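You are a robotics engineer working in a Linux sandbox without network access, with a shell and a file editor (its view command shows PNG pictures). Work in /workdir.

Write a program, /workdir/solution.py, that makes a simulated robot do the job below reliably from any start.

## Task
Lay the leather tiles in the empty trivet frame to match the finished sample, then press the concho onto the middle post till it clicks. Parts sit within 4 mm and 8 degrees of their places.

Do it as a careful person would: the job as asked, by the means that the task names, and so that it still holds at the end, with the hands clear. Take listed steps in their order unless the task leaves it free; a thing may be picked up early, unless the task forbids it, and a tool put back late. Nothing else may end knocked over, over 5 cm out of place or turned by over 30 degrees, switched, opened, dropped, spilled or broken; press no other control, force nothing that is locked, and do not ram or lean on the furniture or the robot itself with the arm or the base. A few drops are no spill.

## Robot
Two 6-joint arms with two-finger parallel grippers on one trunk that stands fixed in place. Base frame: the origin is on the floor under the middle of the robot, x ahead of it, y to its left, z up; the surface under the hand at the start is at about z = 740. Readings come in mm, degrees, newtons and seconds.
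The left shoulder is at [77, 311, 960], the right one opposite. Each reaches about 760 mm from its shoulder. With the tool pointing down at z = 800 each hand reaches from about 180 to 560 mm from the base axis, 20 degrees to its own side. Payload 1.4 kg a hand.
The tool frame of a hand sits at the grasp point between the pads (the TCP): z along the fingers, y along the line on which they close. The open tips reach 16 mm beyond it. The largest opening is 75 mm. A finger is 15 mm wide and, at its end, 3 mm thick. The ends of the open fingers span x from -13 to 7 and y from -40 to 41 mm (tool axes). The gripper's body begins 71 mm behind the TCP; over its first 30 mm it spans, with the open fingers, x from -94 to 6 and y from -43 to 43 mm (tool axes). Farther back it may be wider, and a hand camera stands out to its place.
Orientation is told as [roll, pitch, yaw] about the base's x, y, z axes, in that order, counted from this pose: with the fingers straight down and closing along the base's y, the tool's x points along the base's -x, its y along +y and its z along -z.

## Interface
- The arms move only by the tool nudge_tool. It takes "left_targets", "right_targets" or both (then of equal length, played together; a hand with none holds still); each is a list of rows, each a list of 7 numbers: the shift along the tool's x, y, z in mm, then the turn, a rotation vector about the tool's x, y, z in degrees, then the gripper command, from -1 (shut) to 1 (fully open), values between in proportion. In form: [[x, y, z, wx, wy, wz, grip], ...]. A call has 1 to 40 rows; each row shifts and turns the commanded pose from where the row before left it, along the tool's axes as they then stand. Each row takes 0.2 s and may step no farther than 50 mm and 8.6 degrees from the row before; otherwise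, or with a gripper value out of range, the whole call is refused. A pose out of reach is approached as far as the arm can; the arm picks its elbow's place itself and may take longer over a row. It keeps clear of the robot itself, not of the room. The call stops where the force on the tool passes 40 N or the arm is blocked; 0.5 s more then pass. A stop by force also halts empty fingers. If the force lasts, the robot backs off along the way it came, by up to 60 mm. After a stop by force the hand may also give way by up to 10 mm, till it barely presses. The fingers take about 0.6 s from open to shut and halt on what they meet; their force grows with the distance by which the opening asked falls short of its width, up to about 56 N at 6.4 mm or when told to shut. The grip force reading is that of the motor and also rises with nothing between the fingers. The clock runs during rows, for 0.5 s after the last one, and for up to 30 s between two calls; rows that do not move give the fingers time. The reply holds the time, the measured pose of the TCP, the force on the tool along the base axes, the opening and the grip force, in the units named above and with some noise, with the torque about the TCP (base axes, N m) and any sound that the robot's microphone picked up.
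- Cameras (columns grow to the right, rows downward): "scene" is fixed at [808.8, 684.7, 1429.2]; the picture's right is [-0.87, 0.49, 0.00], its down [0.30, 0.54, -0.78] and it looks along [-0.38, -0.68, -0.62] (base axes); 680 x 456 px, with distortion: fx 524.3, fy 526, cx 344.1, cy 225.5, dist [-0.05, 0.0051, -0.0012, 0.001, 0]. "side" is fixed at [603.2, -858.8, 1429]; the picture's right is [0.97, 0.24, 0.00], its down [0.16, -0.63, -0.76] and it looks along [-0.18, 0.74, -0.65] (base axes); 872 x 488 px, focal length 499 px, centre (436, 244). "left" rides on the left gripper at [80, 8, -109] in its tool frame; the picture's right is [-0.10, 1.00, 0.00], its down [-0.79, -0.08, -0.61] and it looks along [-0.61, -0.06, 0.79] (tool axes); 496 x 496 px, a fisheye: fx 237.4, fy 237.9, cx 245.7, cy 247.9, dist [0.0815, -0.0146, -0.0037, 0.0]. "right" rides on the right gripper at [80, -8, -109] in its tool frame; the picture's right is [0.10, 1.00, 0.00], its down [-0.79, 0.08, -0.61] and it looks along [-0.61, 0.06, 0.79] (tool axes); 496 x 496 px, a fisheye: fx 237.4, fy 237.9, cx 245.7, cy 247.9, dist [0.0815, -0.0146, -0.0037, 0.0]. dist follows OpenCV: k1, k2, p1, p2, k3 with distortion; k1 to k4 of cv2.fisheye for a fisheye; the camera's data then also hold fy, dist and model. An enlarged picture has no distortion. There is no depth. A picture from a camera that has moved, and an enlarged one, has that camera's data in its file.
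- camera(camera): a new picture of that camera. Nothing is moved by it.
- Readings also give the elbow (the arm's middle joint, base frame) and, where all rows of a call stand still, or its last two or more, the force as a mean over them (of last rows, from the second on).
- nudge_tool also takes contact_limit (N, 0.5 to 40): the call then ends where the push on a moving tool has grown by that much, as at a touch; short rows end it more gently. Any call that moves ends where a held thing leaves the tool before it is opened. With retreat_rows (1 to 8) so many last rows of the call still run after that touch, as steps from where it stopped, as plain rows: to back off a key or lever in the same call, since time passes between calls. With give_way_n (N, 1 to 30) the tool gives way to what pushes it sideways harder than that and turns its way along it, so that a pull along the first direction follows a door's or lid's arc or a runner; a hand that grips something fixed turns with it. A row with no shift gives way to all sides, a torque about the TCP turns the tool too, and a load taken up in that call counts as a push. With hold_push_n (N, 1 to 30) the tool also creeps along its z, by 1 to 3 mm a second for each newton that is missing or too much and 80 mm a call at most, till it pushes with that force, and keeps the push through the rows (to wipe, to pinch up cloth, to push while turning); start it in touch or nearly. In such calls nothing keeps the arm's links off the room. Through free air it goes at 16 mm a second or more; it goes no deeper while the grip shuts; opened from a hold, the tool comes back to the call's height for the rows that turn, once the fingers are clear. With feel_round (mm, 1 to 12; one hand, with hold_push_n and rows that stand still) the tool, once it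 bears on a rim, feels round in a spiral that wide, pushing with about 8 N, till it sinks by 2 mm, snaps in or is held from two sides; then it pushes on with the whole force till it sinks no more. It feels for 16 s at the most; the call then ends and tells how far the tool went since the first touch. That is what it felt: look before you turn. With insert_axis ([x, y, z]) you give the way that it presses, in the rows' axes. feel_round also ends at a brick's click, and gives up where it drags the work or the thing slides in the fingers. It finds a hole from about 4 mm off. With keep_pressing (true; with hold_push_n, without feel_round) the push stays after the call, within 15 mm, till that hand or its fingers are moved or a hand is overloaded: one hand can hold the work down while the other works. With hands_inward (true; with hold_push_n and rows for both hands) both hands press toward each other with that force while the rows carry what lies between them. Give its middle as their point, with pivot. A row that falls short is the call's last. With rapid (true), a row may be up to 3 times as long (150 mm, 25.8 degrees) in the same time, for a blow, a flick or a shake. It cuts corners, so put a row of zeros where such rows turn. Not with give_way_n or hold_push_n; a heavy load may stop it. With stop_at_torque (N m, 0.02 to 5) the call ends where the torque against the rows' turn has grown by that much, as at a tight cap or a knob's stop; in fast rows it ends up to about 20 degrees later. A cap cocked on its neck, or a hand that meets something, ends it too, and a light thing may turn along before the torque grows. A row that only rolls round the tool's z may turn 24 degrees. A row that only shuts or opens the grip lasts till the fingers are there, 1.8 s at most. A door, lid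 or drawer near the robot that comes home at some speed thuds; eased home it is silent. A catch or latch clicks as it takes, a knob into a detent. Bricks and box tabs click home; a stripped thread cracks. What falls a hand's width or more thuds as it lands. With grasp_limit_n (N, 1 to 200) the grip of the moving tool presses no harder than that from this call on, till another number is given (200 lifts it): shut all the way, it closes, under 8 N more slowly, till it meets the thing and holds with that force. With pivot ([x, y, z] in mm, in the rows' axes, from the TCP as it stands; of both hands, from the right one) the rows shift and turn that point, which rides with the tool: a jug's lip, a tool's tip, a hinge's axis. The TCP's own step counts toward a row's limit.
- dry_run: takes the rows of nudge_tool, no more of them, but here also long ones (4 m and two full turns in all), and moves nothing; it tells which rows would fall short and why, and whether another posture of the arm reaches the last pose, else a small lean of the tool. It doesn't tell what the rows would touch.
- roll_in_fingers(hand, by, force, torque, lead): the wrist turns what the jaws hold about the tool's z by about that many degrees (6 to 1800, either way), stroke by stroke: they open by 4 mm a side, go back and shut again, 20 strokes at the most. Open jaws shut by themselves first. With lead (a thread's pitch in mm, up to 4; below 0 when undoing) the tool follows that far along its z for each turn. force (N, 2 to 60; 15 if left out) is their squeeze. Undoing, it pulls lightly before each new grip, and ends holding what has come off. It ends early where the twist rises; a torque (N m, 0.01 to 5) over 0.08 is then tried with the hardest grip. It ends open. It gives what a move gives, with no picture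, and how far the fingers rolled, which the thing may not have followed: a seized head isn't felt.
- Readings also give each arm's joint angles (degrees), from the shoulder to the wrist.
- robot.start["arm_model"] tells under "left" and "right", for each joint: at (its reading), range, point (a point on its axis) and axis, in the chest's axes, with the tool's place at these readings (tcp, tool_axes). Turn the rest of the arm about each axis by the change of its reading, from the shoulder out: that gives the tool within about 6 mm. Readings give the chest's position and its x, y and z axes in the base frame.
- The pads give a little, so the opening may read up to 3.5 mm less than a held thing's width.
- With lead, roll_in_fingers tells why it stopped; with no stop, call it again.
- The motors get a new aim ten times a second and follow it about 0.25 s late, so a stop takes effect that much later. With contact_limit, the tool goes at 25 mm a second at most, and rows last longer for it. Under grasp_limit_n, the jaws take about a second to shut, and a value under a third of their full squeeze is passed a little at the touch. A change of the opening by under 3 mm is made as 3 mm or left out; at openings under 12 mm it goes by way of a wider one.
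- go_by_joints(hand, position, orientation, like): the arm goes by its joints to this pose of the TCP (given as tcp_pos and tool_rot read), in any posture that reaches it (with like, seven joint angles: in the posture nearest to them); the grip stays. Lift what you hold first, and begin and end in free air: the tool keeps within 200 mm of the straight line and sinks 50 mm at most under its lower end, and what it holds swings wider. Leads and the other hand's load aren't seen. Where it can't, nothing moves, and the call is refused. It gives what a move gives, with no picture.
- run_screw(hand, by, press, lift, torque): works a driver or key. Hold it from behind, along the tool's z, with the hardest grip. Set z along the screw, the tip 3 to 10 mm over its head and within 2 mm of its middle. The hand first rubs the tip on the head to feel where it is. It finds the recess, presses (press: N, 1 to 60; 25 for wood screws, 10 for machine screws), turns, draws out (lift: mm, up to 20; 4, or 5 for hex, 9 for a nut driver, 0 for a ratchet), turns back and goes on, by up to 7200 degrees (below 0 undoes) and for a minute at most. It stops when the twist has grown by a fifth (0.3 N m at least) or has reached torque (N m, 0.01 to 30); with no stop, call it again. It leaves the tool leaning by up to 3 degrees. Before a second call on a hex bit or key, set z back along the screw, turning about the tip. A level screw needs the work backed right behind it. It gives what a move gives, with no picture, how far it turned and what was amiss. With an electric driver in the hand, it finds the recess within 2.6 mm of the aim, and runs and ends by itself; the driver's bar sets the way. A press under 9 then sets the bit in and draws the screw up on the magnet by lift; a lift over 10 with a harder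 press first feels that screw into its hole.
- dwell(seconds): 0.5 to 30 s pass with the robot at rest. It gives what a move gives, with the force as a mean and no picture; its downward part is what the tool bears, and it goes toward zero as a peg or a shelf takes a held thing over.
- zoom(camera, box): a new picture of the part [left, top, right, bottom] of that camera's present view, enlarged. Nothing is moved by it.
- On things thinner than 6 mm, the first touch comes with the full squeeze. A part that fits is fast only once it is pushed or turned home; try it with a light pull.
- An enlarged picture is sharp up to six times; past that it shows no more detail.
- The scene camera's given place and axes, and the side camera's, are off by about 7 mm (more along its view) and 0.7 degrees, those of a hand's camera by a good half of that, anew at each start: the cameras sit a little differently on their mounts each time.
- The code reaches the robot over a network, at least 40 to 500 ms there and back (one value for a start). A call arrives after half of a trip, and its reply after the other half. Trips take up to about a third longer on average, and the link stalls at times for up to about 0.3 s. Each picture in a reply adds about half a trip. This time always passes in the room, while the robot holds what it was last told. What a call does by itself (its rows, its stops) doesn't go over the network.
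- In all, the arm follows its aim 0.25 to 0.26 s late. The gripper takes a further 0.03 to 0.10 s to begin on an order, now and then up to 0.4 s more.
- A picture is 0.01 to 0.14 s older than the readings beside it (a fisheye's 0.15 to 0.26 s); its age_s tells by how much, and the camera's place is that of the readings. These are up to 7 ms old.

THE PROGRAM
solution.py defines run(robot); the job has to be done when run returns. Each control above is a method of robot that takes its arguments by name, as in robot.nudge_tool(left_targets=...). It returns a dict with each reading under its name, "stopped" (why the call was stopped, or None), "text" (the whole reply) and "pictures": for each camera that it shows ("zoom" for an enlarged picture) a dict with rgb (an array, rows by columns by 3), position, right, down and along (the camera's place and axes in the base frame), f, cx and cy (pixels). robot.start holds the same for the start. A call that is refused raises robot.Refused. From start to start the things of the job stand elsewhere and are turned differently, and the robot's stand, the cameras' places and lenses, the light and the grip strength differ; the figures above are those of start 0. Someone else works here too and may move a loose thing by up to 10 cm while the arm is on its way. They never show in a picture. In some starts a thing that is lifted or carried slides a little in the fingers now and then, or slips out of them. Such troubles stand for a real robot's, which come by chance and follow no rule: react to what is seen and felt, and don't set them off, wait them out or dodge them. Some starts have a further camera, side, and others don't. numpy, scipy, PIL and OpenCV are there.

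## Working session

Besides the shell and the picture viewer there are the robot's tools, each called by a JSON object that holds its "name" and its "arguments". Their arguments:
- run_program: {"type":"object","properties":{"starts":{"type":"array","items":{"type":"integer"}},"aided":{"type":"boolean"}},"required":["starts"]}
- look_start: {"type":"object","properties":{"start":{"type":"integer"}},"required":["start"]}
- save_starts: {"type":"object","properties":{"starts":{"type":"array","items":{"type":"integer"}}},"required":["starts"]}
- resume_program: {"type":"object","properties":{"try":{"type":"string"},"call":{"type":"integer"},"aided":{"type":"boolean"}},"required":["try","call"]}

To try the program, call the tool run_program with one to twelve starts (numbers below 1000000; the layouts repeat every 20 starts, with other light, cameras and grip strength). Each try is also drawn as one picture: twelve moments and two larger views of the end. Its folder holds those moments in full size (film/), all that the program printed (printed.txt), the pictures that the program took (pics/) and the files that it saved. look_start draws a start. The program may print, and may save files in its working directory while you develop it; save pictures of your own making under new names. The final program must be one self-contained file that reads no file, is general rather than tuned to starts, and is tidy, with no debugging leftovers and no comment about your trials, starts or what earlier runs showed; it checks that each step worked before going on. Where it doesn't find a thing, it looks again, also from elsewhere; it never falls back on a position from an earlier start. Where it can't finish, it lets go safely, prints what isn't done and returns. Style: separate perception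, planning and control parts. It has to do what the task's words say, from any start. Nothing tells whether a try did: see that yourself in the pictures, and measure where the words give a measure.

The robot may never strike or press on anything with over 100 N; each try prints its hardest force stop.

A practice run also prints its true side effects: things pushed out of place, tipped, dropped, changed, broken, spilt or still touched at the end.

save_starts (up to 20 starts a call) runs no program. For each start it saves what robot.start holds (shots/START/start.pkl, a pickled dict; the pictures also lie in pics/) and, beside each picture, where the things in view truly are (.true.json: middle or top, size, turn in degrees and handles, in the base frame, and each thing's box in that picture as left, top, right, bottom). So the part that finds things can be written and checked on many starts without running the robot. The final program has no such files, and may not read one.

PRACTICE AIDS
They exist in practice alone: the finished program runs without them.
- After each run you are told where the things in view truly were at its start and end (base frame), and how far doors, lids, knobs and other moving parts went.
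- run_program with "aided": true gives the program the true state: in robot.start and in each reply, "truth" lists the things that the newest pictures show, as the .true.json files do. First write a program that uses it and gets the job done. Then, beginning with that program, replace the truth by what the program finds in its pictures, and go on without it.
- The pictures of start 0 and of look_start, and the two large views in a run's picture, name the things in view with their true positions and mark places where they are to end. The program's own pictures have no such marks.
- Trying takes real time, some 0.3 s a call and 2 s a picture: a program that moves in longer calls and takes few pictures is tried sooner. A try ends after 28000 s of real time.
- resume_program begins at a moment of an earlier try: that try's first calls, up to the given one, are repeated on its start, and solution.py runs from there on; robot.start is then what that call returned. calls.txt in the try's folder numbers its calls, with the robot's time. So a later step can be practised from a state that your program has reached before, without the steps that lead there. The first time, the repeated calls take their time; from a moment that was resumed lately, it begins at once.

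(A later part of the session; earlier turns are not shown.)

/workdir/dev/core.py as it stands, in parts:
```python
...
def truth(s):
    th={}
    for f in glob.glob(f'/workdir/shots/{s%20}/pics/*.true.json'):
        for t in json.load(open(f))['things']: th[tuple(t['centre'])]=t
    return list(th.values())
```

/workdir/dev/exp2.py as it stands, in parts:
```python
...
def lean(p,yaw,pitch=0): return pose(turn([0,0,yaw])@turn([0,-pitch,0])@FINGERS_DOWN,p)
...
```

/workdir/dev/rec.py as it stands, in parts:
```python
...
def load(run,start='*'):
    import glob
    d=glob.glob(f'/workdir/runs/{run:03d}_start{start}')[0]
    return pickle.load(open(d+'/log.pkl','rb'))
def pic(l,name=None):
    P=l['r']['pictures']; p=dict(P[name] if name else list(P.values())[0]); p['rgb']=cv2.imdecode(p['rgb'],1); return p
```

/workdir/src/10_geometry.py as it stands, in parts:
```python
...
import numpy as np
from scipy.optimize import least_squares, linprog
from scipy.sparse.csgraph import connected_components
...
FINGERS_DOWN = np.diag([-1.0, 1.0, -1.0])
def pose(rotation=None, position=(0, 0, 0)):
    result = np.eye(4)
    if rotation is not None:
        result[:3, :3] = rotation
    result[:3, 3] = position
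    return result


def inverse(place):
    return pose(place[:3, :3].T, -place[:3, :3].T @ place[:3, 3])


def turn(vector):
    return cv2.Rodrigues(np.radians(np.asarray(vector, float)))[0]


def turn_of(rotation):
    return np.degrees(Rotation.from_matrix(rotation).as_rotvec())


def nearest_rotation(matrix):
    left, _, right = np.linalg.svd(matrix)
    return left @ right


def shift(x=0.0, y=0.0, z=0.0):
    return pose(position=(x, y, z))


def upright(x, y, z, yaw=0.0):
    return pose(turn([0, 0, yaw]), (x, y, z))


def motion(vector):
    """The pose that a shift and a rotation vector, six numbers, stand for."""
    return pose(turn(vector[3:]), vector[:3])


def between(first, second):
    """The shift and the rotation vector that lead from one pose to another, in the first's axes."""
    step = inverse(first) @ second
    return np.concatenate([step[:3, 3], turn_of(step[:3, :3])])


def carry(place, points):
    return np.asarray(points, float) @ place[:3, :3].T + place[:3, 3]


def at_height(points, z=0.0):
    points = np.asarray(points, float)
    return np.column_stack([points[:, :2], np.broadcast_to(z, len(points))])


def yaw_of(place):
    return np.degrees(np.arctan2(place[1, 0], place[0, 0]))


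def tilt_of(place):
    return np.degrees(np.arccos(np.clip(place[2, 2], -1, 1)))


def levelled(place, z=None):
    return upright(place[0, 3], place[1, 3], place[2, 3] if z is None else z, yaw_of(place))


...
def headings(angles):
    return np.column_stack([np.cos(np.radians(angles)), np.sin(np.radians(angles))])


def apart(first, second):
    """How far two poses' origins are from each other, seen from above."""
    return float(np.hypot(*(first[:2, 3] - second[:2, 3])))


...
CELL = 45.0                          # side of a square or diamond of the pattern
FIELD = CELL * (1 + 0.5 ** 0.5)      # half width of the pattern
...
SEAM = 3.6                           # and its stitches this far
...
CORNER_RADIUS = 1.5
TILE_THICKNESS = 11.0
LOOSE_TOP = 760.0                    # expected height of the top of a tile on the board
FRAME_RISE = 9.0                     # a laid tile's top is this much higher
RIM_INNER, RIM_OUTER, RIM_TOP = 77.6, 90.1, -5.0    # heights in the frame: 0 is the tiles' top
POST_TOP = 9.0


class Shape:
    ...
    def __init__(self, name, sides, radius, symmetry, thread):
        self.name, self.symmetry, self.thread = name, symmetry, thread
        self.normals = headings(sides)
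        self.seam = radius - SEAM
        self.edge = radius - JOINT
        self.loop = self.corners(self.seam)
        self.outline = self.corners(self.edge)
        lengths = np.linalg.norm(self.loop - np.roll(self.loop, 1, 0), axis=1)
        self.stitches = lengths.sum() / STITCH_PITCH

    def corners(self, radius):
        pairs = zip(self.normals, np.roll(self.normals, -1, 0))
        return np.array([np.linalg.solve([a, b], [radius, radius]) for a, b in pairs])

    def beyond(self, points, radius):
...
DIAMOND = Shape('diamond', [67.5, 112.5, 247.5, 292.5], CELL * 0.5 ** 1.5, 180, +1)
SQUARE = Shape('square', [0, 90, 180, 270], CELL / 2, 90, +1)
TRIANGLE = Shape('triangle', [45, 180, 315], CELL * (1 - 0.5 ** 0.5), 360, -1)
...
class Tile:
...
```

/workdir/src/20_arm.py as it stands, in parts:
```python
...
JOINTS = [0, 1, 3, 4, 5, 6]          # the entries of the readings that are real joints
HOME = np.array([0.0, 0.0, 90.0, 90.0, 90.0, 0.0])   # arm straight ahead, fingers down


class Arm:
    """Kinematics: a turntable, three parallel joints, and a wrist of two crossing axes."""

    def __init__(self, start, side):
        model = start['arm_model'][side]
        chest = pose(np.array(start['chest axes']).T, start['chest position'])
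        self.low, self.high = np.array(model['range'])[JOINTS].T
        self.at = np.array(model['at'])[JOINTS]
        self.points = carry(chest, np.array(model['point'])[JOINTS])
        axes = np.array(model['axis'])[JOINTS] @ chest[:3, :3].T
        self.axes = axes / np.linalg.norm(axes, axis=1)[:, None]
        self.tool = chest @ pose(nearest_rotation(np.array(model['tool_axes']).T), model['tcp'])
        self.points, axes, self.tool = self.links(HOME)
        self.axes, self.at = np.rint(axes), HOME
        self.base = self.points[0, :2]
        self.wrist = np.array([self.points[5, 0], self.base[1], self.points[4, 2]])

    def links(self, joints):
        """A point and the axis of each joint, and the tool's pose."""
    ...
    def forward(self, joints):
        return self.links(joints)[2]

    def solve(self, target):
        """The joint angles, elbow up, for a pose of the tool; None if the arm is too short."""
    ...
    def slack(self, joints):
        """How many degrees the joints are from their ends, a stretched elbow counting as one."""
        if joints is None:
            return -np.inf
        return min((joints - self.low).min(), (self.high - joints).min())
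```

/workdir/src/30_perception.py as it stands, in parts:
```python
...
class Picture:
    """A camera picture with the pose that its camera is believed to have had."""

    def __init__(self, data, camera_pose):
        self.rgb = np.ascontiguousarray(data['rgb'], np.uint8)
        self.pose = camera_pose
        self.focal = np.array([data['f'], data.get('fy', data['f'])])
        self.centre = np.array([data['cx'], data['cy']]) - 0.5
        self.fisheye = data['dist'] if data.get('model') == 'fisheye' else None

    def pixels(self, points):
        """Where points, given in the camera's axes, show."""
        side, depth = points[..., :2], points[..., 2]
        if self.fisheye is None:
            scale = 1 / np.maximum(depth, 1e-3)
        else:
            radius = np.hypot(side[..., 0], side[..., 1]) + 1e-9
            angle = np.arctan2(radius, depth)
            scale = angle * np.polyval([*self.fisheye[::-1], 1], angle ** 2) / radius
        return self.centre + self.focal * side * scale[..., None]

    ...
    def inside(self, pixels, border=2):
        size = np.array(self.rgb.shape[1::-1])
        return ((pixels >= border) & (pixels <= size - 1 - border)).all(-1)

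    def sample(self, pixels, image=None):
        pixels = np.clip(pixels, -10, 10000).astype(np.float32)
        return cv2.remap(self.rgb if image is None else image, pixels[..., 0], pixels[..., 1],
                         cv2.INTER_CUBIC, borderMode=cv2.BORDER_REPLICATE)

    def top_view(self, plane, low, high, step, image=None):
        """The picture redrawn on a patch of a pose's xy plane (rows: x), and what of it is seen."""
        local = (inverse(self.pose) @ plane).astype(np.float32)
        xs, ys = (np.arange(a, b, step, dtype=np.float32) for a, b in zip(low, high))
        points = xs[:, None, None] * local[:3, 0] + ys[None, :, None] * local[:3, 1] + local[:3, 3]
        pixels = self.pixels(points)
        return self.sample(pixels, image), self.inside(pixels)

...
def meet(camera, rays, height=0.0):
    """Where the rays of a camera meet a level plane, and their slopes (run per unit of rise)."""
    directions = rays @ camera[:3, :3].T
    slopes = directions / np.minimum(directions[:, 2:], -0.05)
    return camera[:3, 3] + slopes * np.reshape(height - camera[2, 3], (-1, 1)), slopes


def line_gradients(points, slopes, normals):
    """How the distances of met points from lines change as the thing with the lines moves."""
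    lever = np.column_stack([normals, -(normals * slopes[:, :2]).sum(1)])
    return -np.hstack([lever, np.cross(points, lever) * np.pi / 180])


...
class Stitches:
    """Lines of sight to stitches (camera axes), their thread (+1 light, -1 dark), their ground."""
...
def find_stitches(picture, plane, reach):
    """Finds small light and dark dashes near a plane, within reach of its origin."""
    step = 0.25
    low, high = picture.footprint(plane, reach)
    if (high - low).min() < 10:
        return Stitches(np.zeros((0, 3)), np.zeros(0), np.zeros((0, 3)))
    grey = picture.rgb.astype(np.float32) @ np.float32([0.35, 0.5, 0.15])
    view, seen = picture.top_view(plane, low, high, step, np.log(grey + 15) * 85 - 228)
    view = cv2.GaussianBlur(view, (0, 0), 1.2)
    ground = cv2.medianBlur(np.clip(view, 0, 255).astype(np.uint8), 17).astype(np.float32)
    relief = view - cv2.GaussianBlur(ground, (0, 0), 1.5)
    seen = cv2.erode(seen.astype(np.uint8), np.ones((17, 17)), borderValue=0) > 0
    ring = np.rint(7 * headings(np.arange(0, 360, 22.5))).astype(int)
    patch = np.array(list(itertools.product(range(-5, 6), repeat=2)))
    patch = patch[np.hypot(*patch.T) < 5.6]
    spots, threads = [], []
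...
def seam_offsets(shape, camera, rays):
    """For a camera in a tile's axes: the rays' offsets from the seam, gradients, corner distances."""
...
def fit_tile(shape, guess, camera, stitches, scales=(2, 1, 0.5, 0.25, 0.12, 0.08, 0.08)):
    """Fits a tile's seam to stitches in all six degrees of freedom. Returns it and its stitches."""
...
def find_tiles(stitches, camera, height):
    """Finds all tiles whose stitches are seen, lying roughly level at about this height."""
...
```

View /workdir/tmp/a.png

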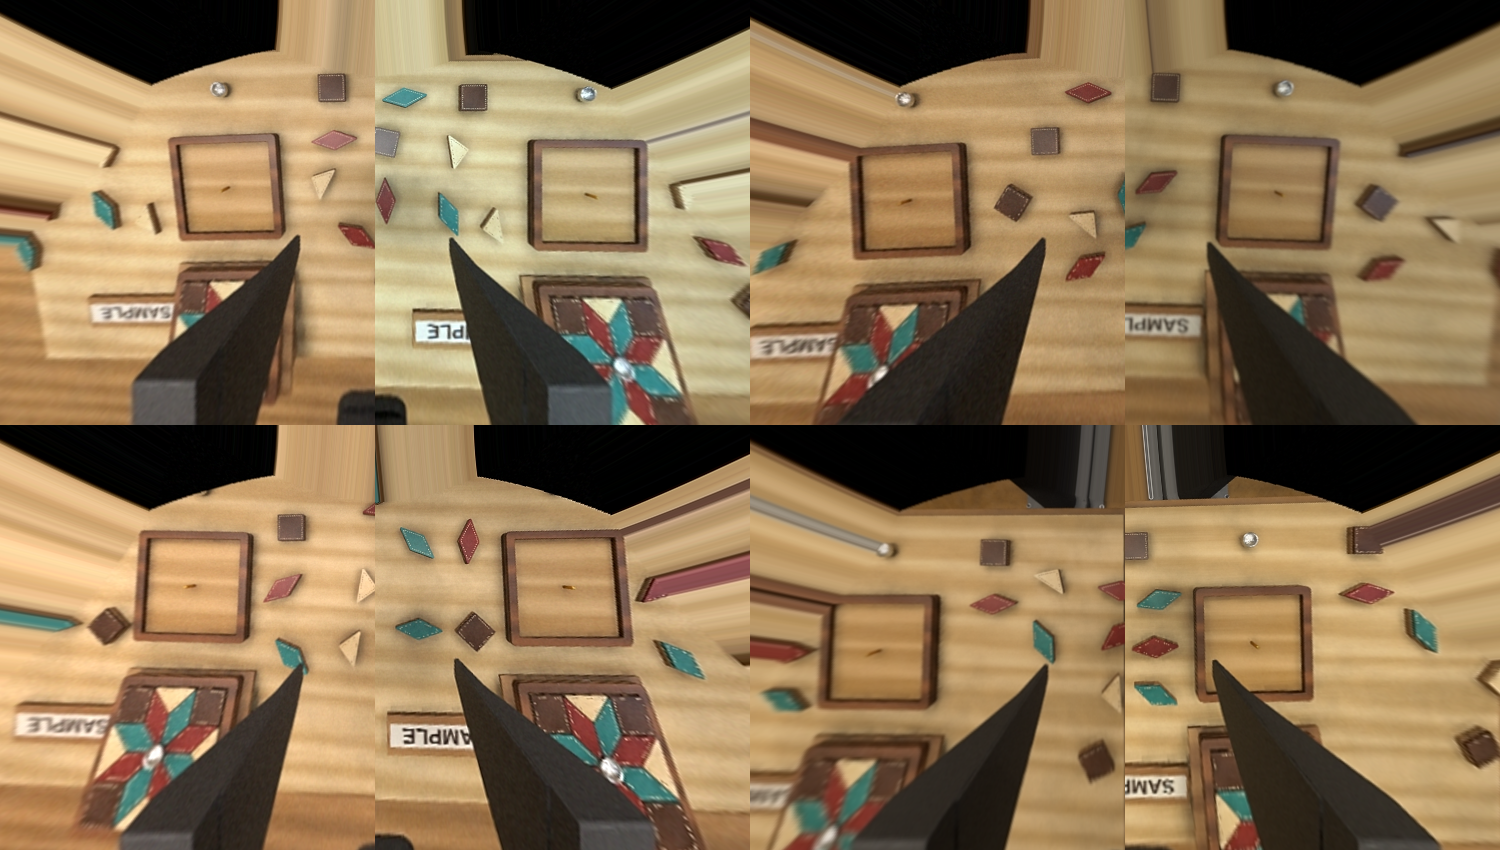

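View /workdir/tmp/b.png

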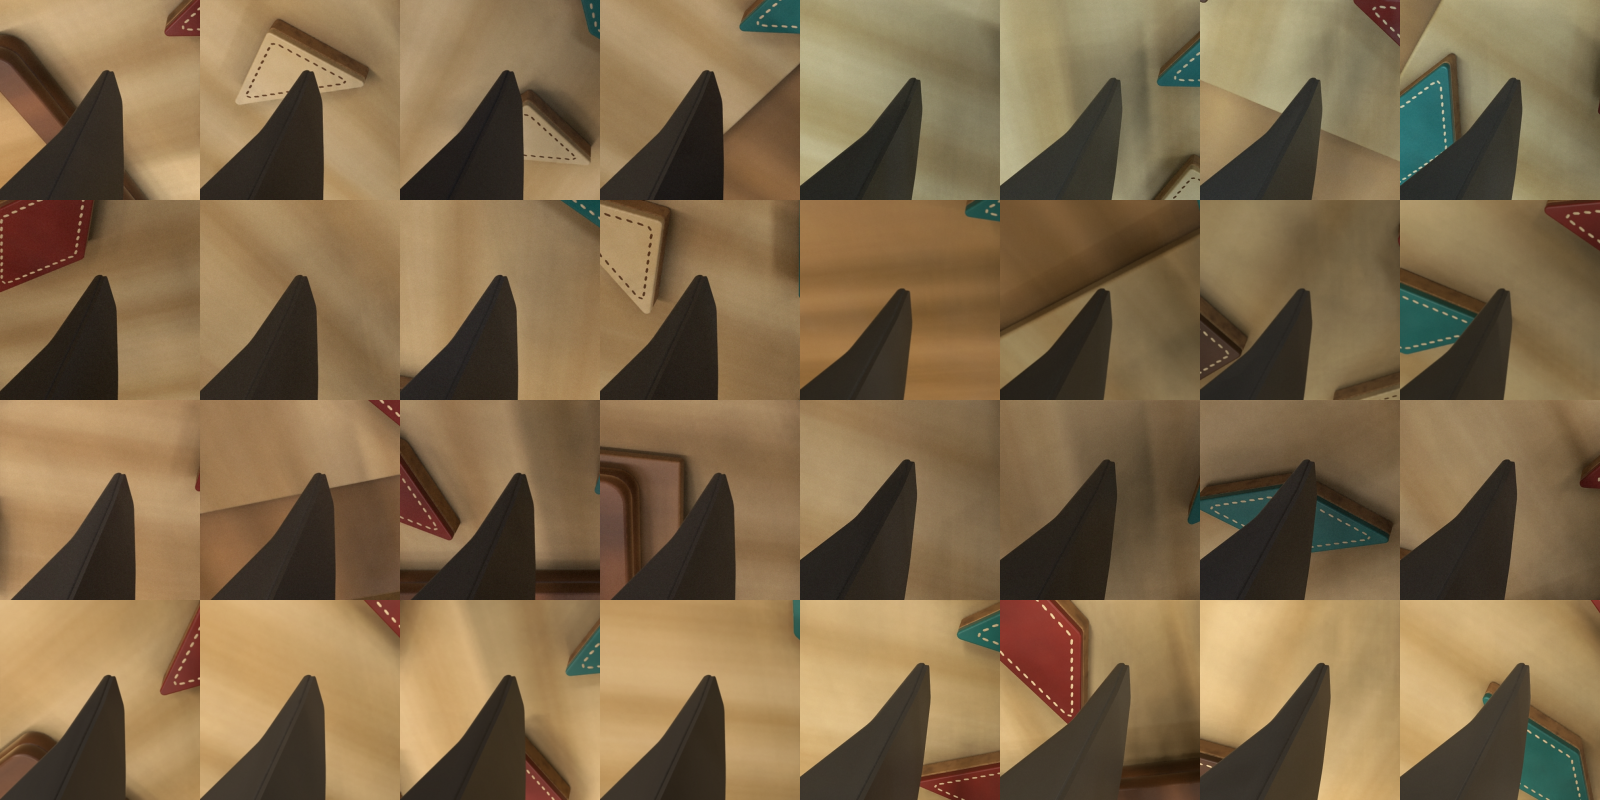

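```bash
cd /workdir && cat > tmp/t10.py <<'EOF'
import sys; sys.path.insert(0,'/workdir/dev')
from core import *
from exp2 import lean
st=pickle.load(open('shots/0/start.pkl','rb')); AR={h:Arm(st,h) for h in('left','right')}
SL=[(DIAMOND,upright(0,0,0,22.5+45*k)@shift(41.57)) for k in range(8)]+[(SQUARE,upright(0,0,0,90*k)@shift(54.32,54.32)) for k in range(4)]+[(TRIANGLE,upright(0,0,0,90*k)@upright(63.64,0,0,180)) for k in range(4)]
G={DIAMOND:[67.5,112.5,247.5,292.5],SQUARE:[0,90,180,270],TRIANGLE:[0,180]}
def ok(A,T):
    q=A.solve(T); return q is not None and A.slack(q)>5 and q[2]>20
def best(shape,W,G=G,lift=22,roll=0):
    for p in range(0,46,5):
        for h,A in AR.items():
            for a in G[shape]:
              for r in {0,roll,-roll}:
                T=W@lean([0,0,-4],a-90,p)@pose(turn([r,0,0]))@shift(z=-16)
                if ok(A,T) and ok(A,shift(z=lift)@T): return p
    return 99
for fx,fy in ((475,-105),(475,-55),(475,0),(425,0),(425,45),(375,0)):
    print(fx,fy,[best(s,upright(fx,fy,769)@W) for s,W in SL], [best(s,upright(fx,fy,769)@W,{TRIANGLE:[90,270]}) for s,W in SL[12:]])
for s in range(20):
    o=[]
    for t in truth(s):
        sh=[x for x in SHAPES if x.name in t['name']][0]; W=upright(*t['centre'][:2],760,t['yaw']+(45 if sh is SQUARE else 180))
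        p=best(sh,W)
        if p>=20: o.append((sh.name[0],t['centre'][:2],p,best(sh,W,roll=5),best(sh,W,{**G,TRIANGLE:[90,270]})))
    print(s,o)
EOF
python3 tmp/t10.py
```

```text
475 -105 [5, 0, 0, 0, 0, 0, 0, 0, 15, 0, 0, 0, 0, 0, 0, 0] [10, 0, 0, 0]
475 -55 [10, 5, 0, 0, 0, 0, 0, 0, 20, 0, 0, 0, 0, 5, 0, 0] [15, 5, 0, 0]
475 0 [0, 0, 0, 0, 0, 0, 0, 0, 15, 0, 0, 15, 30, 0, 0, 0] [20, 0, 0, 0]
425 0 [0, 0, 0, 0, 0, 0, 0, 0, 0, 0, 0, 0, 10, 0, 0, 0] [10, 0, 0, 0]
425 45 [0, 0, 0, 0, 0, 0, 0, 0, 0, 0, 0, 5, 0, 0, 0, 0] [5, 0, 0, 0]
375 0 [0, 0, 0, 0, 0, 0, 0, 0, 0, 0, 0, 0, 0, 0, 0, 0] [0, 0, 0, 0]
0 [('d', [613.0, 82.0], 40, 30, 40)]
1 []
2 []
3 []
4 []
5 [('t', [637.0, -461.0], 30, 25, 99), ('s', [648.0, 250.0], 30, 25, 30)]
6 [('s', [607.0, 121.0], 20, 20, 20)]
7 [('d', [560.0, 69.0], 20, 0, 20)]
8 []
9 [('d', [614.0, 167.0], 20, 20, 20)]
10 [('t', [557.0, 38.0], 20, 20, 35)]
11 []
12 []
13 []
14 []
15 [('d', [611.0, 205.0], 20, 15, 20)]
16 [('d', [605.0, 117.0], 30, 20, 30)]
17 []
18 []
19 [('d', [602.0, 109.0], 25, 20, 25), ('t', [616.0, 241.0], 99, 20, 20)]
```

```bash
cd /workdir && python3 - <<'EOF'
s=open('src/10_geometry.py').read()
s=s.replace("from scipy.optimize import least_squares, linprog","from scipy.optimize import least_squares, linear_sum_assignment")
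s=s.replace('''RIM_INNER, RIM_OUTER, RIM_TOP = 77.6, 90.1, -5.0    # heights in the frame: 0 is the tiles' top
POST_TOP = 9.0
''','''RIM_INNER, RIM_OUTER, RIM_ROUNDING = 77.6, 90.1, 1.3
RIM_TOP, RIM_FOOT, POST_TOP = -4.5, -20.0, 9.0     # in the frame, 0 is the laid tiles' top
POST_RADIUS = 2.5
BOARD = LOOSE_TOP - TILE_THICKNESS
''')
s=s.replace('''        self.outline = self.corners(self.edge)
''','''        self.outline = self.corners(self.edge)
        cores = self.corners(self.edge - CORNER_RADIUS)
        ways = headings(np.arange(0, 360, 22.5))
        rounded = cores[(ways @ cores.T).argmax(1)] + CORNER_RADIUS * ways
        along = [np.linspace(a, b, 7) + CORNER_RADIUS * normal
                 for a, b, normal in zip(np.roll(cores, 1, 0), cores, self.normals)]
        self.border = np.vstack([rounded, *along])
''')
s=s.rstrip()+'''

    def is_like(self, other):
        return self.shape is other.shape and self.colour == other.colour

    def placed(self, place):
        return Tile(self.shape, place, self.colour, self.quality)

    def symmetries(self):
        return [self.pose @ upright(0, 0, 0, yaw) for yaw in range(0, 360, self.shape.symmetry)]

    def pose_near(self, place):
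        """Of the poses that leave the tile looking the same, the one turned most like another."""
        return max(self.symmetries(), key=lambda own: own[:3, 0] @ place[:3, 0])


def pattern():
    """The sixteen places of the eight-pointed star, in the frame's axes."""
    star = [Tile(DIAMOND, upright(0, 0, 0, 22.5 + 45 * k) @ shift(CELL * np.cos(np.pi / 8)))
            for k in range(8)]
    quarters = [upright(0, 0, 0, 90 * k) for k in range(4)]
    corner, side = FIELD - CELL / 2, FIELD - TRIANGLE.seam - SEAM
    return (star + [Tile(SQUARE, quarter @ shift(corner, corner)) for quarter in quarters]
            + [Tile(TRIANGLE, quarter @ upright(side, 0, 0, 180)) for quarter in quarters])

'''
open('src/10_geometry.py','w').write(s)

s=open('src/20_arm.py').read()
s=s.replace('''HOME = np.array([0.0, 0.0, 90.0, 90.0, 90.0, 0.0])   # arm straight ahead, fingers down
''','''HOME = np.array([0.0, 0.0, 90.0, 90.0, 90.0, 0.0])   # arm straight ahead, fingers down
LEAST_ELBOW = 12.0
FULL_OPENING = 75.0
TIP = 16.0                           # the fingers end this far beyond the TCP
TIP_HALF_WIDTH = 5.0
''')
s=s.replace('''        self.at = np.array(model['at'])[JOINTS]
''','''        self.low[2] = LEAST_ELBOW
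        self.at = np.array(model['at'])[JOINTS]
''')
s=s.replace('''        """How many degrees the joints are from their ends, a stretched elbow counting as one."""''','''        """How many degrees the joints are from their nearest end."""''')
s=s.rstrip()+'''


def read_pose(reply, side):
    rotation = Rotation.from_euler('xyz', reply[side + '_tool_rot'], degrees=True).as_matrix()
    return pose(rotation @ FINGERS_DOWN, reply[side + '_tcp_pos'])


def read_camera(data):
    axes = np.array([data['right'], data['down'], data['along']]).T
    return pose(nearest_rotation(axes), data['position'])


class TrueArm:
    """An arm as it truly stands: its base, its joints' zeros and its camera are a little off."""

    SPREAD = np.array([10, 4, 12, 0.3, 1.0, 0.3, 0.3, 1.0, 0.3, 4, 2, 3, 0.4, 0.4, 0.4])
    PIVOT = np.array([400.0, 0.0, 800.0])

    def __init__(self, start, side):
        self.ideal = Arm(start, side)
        self.given_mount = inverse(read_pose(start, side)) @ read_camera(start['pictures'][side])
        self.tip_mount = self.given_mount
        self.set_errors(np.zeros(len(self.SPREAD)))

    def set_errors(self, errors):
        self.errors, self.zeros = errors, errors[6:12]
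        self.stand = shift(*self.PIVOT) @ motion(errors[:6]) @ shift(*-self.PIVOT)
        tips = shift(TIP_HALF_WIDTH, 0, TIP)
        self.mount = tips @ pose(turn(errors[12:])) @ inverse(tips) @ self.tip_mount

    def set_tip_mount(self, mount):
        self.tip_mount = mount
        self.set_errors(self.errors)

    def tool(self, joints):
        return self.stand @ self.ideal.forward(joints + self.zeros)

    def camera(self, joints):
        return self.tool(joints) @ self.mount

    def joints_for(self, tool):
        joints = self.ideal.solve(inverse(self.stand) @ tool)
        return None if joints is None else joints - self.zeros

    def slack(self, tool):
        return self.ideal.slack(self.joints_for(tool))

    def gradients(self, joints, point):
        """How a point and the axes that ride with the camera move with each of the errors."""
        points, axes, tool = self.ideal.links(joints + self.zeros)
        tips = self.stand @ tool @ shift(TIP_HALF_WIDTH, 0, TIP)
        points = np.vstack([[self.PIVOT] * 3, carry(self.stand, points), [tips[:3, 3]] * 3])
        axes = np.vstack([np.eye(3), axes @ self.stand[:3, :3].T, tips[:3, :3].T])
        turning = np.hstack([np.cross(axes, point - points) * np.pi / 180, axes])
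        return np.vstack([np.eye(3, 6), turning]).T


@dataclass
class Sighting:
    """A level thing of known height, as an arm's camera saw it."""
    arm: TrueArm
    joints: np.ndarray
    seen: np.ndarray
    is_frame: bool = False


def calibrate(arms, sightings, frame):
    """Finds the arms' errors that make all sightings agree. Returns the frame's pose, if seen."""
    size = len(TrueArm.SPREAD)
    spread = np.concatenate([*[TrueArm.SPREAD] * len(arms), [1e3] * 3])
    for tolerance in (12.0, 6.0, 3.0, 3.0):
        state = np.concatenate([*[arm.errors for arm in arms], np.zeros(3)])
        system, pull = np.diag(spread ** -2.0), state * spread ** -2.0
        for sighting in sightings:
            place = sighting.arm.camera(sighting.joints) @ sighting.seen
            rows = np.zeros((6, len(state)))
            first = arms.index(sighting.arm) * size
            rows[:, first:first + size] = sighting.arm.gradients(sighting.joints, place[:3, 3])
            if sighting.is_frame:
                rows[[0, 1, 5], [-3, -2, -1]] = -1
                due, noise = frame, np.array([0.8, 0.8, 0.4, 0.2, 0.2, 0.25])
            else:
                due = levelled(place, LOOSE_TOP)
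                noise = np.array([np.inf, np.inf, 0.8, 0.6, 0.6, np.inf])
            misfit = np.concatenate([(place - due)[:3, 3], turn_of(place[:3, :3] @ due[:3, :3].T)])
            misfit, rows = misfit / noise, rows / noise[:, None]
            weight = 1 / (1 + misfit @ misfit / tolerance ** 2)
            system, pull = system + weight * rows.T @ rows, pull + weight * rows.T @ misfit
        state = state - np.linalg.solve(system, pull)
        for index, arm in enumerate(arms):
            arm.set_errors(state[index * size:(index + 1) * size])
        if frame is not None:
            frame = shift(*state[-3:-1]) @ frame @ upright(0, 0, 0, state[-1])
    return frame

'''
open('src/20_arm.py','w').write(s)

s=open('src/30_perception.py').read()
s=s.replace('''    def __init__(self, data, camera_pose):
        self.rgb = np.ascontiguousarray(data['rgb'], np.uint8)
        self.pose = camera_pose
''','''    def __init__(self, data, camera_pose, joints=None):
        self.rgb = np.ascontiguousarray(data['rgb'], np.uint8)
        self.pose, self.joints = camera_pose, joints
''')
s=s.replace('''    def pixels(self, points):''','''    def grey(self):
        return self.rgb.astype(np.float32) @ np.float32([0.35, 0.5, 0.15])

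    def pixels(self, points):''')
s=s.replace('''    grey = picture.rgb.astype(np.float32) @ np.float32([0.35, 0.5, 0.15])
    view, seen = picture.top_view(plane, low, high, step, np.log(grey + 15) * 85 - 228)''','''    view, seen = picture.top_view(plane, low, high, step, np.log(picture.grey() + 15) * 85 - 228)''')
s=s.rstrip()+'''


def hidden_by(tile, camera, rays):
    """Which of a camera's rays pass through a tile, or close by it."""
    local = inverse(tile.pose) @ camera
    gaps = [tile.shape.beyond(meet(local, rays, depth)[0], tile.shape.edge).max(1)
            for depth in np.linspace(0, -TILE_THICKNESS, 4)]
    return np.min(gaps, axis=0) < 2.5


def read_sample(stitches, camera, raised):
    """Finds the star that some raised tiles belong to. Returns its pose and its diamonds' colours."""
    slots = pattern()
    for tile, slot in itertools.product(raised, (slots[0], slots[1], slots[8], slots[12])):
        for place in tile.symmetries() if tile.shape is slot.shape else ():
            centre = place @ inverse(slot.pose)
            fits = [fit_tile(DIAMOND, centre @ diamond.pose, camera, stitches)[0]
                    for diamond in slots[:8]]
            if all(fit.quality > 0.4 and apart(fit.pose, centre @ diamond.pose) < 8
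                   for fit, diamond in zip(fits, slots)):
                return centre, [fit.colour for fit in fits]
    return None


def spot_frame(picture):
    """Looks for a dark square rim with pale wood on both sides. Returns a score and its pose."""
    step, reach = 2.0, 380.0
    ahead = picture.pose[:3, 3] + 150 * picture.pose[:3, 2]
    best = (-np.inf, None)
    for yaw in np.arange(-45, 45, 3.0):
        plane = upright(*ahead[:2], LOOSE_TOP + FRAME_RISE + RIM_TOP, yaw)
        view, seen = picture.top_view(plane, [-reach] * 2, [reach] * 2, step, picture.grey())
        view = np.where(seen & (view > 8), np.log(np.maximum(view, 0) + 15), 0).astype(np.float32)
        sides = []
        for axis, sign in itertools.product((0, 1), (1, -1)):
            bands = cv2.blur(view, (64, 3) if axis == 0 else (3, 64))
            inner, rim, outer = (np.roll(bands, -sign * round(radius / step), axis)
                                 for radius in (66, 84, 106))
            sides.append(np.minimum(inner, outer) - np.where(rim > 2.5, rim, 10))
        score = np.sort(sides, axis=0)[:2].mean(0)
        row, column = np.unravel_index(score.argmax(), score.shape)
        if score.max() > best[0]:
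            best = (score.max(), plane @ shift(row * step - reach, column * step - reach, -RIM_TOP))
    return best


def rim_lines(camera):
    """The rim's edges that stand against pale wood from here: normal, radius, height, rounding."""
    lines = []
    for normal in SQUARE.normals:
        out = camera[:2, 3] @ normal
        if out < RIM_OUTER - 3:
            lines.append((*normal, RIM_OUTER - RIM_ROUNDING, RIM_TOP - RIM_ROUNDING, RIM_ROUNDING))
        elif out > RIM_OUTER + 15:
            lines.append((*normal, RIM_OUTER, RIM_FOOT, 0))
        if out > RIM_INNER + 3:
            lines.append((*-normal, -RIM_INNER - RIM_ROUNDING, RIM_TOP - RIM_ROUNDING, RIM_ROUNDING))
        elif out < RIM_INNER - 15:
            lines.append((*-normal, -RIM_INNER, -TILE_THICKNESS, 0))
    return np.array(lines)


def trace_rim(picture, camera, reach, covers):
    """Finds points of the rim's edges near where they are due. Returns their lines and rays."""
    lines = rim_lines(camera)
    along = np.tile(np.arange(-70, 71, 2.0), len(lines))
    lines = np.repeat(lines, len(along) // len(lines), axis=0)
    normals = at_height(lines[:, :2])
    tangents = np.cross([0, 0, 1], normals)
    due = at_height(normals * (lines[:, 2] + lines[:, 4])[:, None] + tangents * along[:, None],
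                    lines[:, 3] + 0.5 * lines[:, 4])
    step = 0.2
    across = np.arange(-reach - 0.6, reach + 0.61, step)
    points = due[:, None] + normals[:, None] * across[:, None]
    grey = cv2.GaussianBlur(picture.grey(), (0, 0), 0.7)
    pixels = [picture.pixels(carry(inverse(camera), points + side * tangents[:, None]))
              for side in (-0.6, 0, 0.6)]
    profile = np.mean([picture.sample(strip, grey) for strip in pixels], axis=0)
    rise = profile[:, 4:] - profile[:, :-4]
    index, peak = np.arange(len(due)), rise[:, 1:-1].argmax(1) + 1
    before, top, after = (rise[index, peak + k] for k in (-1, 0, 1))
    offset = across[peak + 2] + step * (after - before) / np.maximum(4 * top - 2 * (before + after), 1e-6)
    rays = carry(inverse(camera), due + normals * offset[:, None])
    good = (top >= np.maximum(before, after)) & (top > 3 + 0.05 * profile[index, peak + 2])
    good &= picture.inside(pixels[1]).all(1)
    for tile in covers:
        good &= ~hidden_by(tile, camera, rays)
    return lines[good], rays[good]


def rim_offsets(camera, lines, rays):
    points, slopes = meet(camera, rays, lines[:, 3])
    run = (slopes[:, :2] * lines[:, :2]).sum(1)
    offsets = (points[:, :2] * lines[:, :2]).sum(1) - lines[:, 2] - lines[:, 4] * np.hypot(1, run)
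    return offsets, line_gradients(points, slopes, lines[:, :2]), np.hypot(1, run)


def fit_frame(picture, guess, stitches, laid, held=None, reaches=(7, 4, 2, 1.2)):
    """Fits the frame, and the tiles that lie flat in it, to a picture.

    Returns the frame's pose and the tiles' poses in it, or None if they aren't seen there.
    """
    frame, places = guess, [tile.pose for tile in laid]
    for reach in reaches:
        scale = reach / 4
        camera = inverse(frame) @ picture.pose
        covers = laid + ([held.placed(inverse(frame) @ held.pose)] if held else [])
        lines, rays = trace_rim(picture, camera, reach, covers)
        for _ in range(3):
            camera = inverse(frame) @ picture.pose
            offsets, gradients, stretch = rim_offsets(camera, lines, rays)
            weights = np.where(lines[:, 4] > 0, 4, 1) / (1 + (offsets / stretch / scale) ** 2) ** 2
            weights = weights / stretch ** 2
            fitting = np.sum(np.abs(offsets) < 0.4 * stretch)
            system = np.diag([0.1] * 3 + [2.0] * 3 + [2.0] * 3 * len(laid))
            pull = np.zeros(len(system))
            system[:6, :6] += (gradients.T * weights) @ gradients
            pull[:6] += (gradients.T * weights) @ offsets
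            points, slopes = meet(camera, stitches.rays)
            for index, (tile, place) in enumerate(zip(laid, places)):
                columns = np.r_[0:6, 6 + 3 * index:9 + 3 * index]
                pull[columns[6:]] += 2.0 * between(tile.pose, place)[[0, 1, 5]]
                beyond = tile.shape.beyond(carry(inverse(place), points), tile.shape.seam)
                ranked = np.sort(beyond, axis=1)
                own = (np.abs(ranked[:, -1]) < 3) & (ranked[:, -2] < -1.5)
                own &= stitches.thread == tile.shape.thread
                normals = tile.shape.normals[beyond[own].argmax(1)] @ place[:2, :2].T
                offsets, gradients, _ = seam_offsets(tile.shape, inverse(place) @ camera,
                                                     stitches.rays[own])
                gradients = np.hstack([line_gradients(points[own], slopes[own], normals),
                                       gradients[:, [0, 1, 5]]])
                weights = 2 / scale ** 2 / (1 + (offsets / scale) ** 2) ** 2
                fitting += np.sum(np.abs(offsets) < 0.2)
                system[np.ix_(columns, columns)] += (gradients.T * weights) @ gradients
                pull[columns] += (gradients.T * weights) @ offsets
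            step = -np.linalg.solve(system, pull)
            frame = frame @ motion(step[:6])
            places = [place @ upright(x, y, 0, yaw)
                      for place, (x, y, yaw) in zip(places, step[6:].reshape(-1, 3))]
    return (frame, places) if fitting >= 90 else None


def find_fingertip(picture, inward):
    """The line of sight to a finger's foremost inner corner; inward is +1 if it faces right."""
    red = cv2.GaussianBlur(picture.rgb[:, ::inward, 0].astype(np.float32), (0, 0), 1.0)
    dark, light = np.median(red[-60:, 40:180]), np.median(red[:130])
    labels = cv2.connectedComponents((red < (dark + light) / 2).astype(np.uint8))[1]
    finger = labels == labels[-30, 110]
    top = finger.any(1).argmax()
    if light < 1.6 * dark or not 40 < top < len(red) - 120:
        return None
    rows, columns = top + np.arange(18, 60), []
    for row in rows:
        edge = np.flatnonzero(finger[row])[-1]
        run = red[row, edge - 5:edge + 7]
        if len(run) < 12 or run[-1] < 1.4 * run[0]:
            return None
        columns.append(edge + 6.5 - np.sum((run - run[0]) / (run[-1] - run[0])))
    line = np.polyfit(rows, columns, 1)
    if np.std(columns - np.polyval(line, rows)) > 0.4 or not 30 < finger[top + 30].sum() < 65:
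        return None
    column = np.polyval(line, top)
    return picture.rays(np.array([[column if inward > 0 else red.shape[1] - 1 - column, top]]))[0]


def mount_from_fingertips(given, rays):
    """The camera's pose on the hand that puts both open fingertips where they were seen."""
    tips = np.array([[TIP_HALF_WIDTH, side * FULL_OPENING / 2, TIP] for side in (-1, 1)])

    def misfit(change):
        points = carry(inverse(given @ motion(change)), tips)
        offsets = (points - rays * points[:, 2:])[:, :2]
        return np.concatenate([offsets.ravel() / 0.1, change[:3] / 5, change[3:] / 0.4])

    return given @ motion(least_squares(misfit, np.zeros(6)).x)

'''
open('src/30_perception.py','w').write(s)
EOF
cat > tmp/t11.py <<'EOF'
import sys; sys.path.insert(0,'/workdir/dev')
from core import *
from rec import *
for s in (1,2,3,5):
    L=load(7,s); st0=L[0]['r']; arms={h:TrueArm(st0,h) for h in('left','right')}
    def P(l):
        d=pic(l); a=arms[l['h']]; q=a.ideal.solve(read_camera(d)@inverse(a.given_mount)); return Picture(d,a.camera(q),q)
    for h,a in arms.items():
        R={}
        for y,inw in ((-37.5,1),(37.5,-1)):
            rr=[find_fingertip(P(l),inw) for l in L if l['tag']=='tip' and l['name']=='zoom' and l['h']==h and l['y']==y]
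            ok=np.array([r for r in rr if r is not None]); R[y]=np.median(ok,0); print(len(ok),(np.ptp(ok,axis=0)*150)[:2],end=' ')
        a.set_tip_mount(mount_from_fingertips(a.given_mount,np.array([R[-37.5],R[37.5]]))); print(s,h,between(np.eye(4),a.tip_mount@inverse(a.given_mount))[3:],(a.tip_mount-a.given_mount)[:3,3])
    S=[]
    for l in L:
        if l['tag']=='survey' and l['name']=='zoom':
            p=P(l); S+=[Sighting(arms[l['h']],p.joints,inverse(p.pose)@t.pose) for t in find_tiles(find_stitches(p,upright(*p.pose[:2,3],760),400),p.pose,760) if t.quality>0.8]
    t0=time.time(); calibrate(list(arms.values()),S,None); t1=time.time()
    for a in arms.values(): print('  ',a.errors.round(1))
    W=[x.arm.camera(x.joints)@x.seen for x in S]; print('  z',np.percentile([w[2,3] for w in W],[0,10,50,90,100]),'tilt',np.percentile([tilt_of(w) for w in W],[50,90,100]),t1-t0)
    none=Stitches(np.zeros((0,3)),np.zeros(0),np.zeros((0,3)))
    for l in [l for l in L if l['tag']=='wide' and l['name']=='camera'][1::4]:
        p=P(l); t0=time.time(); sc,F=spot_frame(p); f=fit_frame(p,F,none,[]); print('  frame',round(sc,2),F[:3,3],yaw_of(F).round(1),None if f is None else between(F,f[0]),round(time.time()-t0,2))
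EOF
python3 tmp/t11.py
```

```text
numpy/_core/fromnumeric.py:3860: RuntimeWarning: Mean of empty slice.
  return _methods._mean(a, axis=axis, dtype=dtype,
numpy/_core/_methods.py:144: RuntimeWarning: invalid value encountered in scalar divide
  ret = ret.dtype.type(ret / rcount)
Traceback (most recent call last):
  File "/workdir/tmp/t11.py", line 12, in <module>
    ok=np.array([r for r in rr if r is not None]); R[y]=np.median(ok,0); print(len(ok),(np.ptp(ok,axis=0)*150)[:2],end=' ')
                                                                                        ~~~~~~^^^^^^^^^^^
ValueError: zero-size array to reduction operation maximum which has no identity
```

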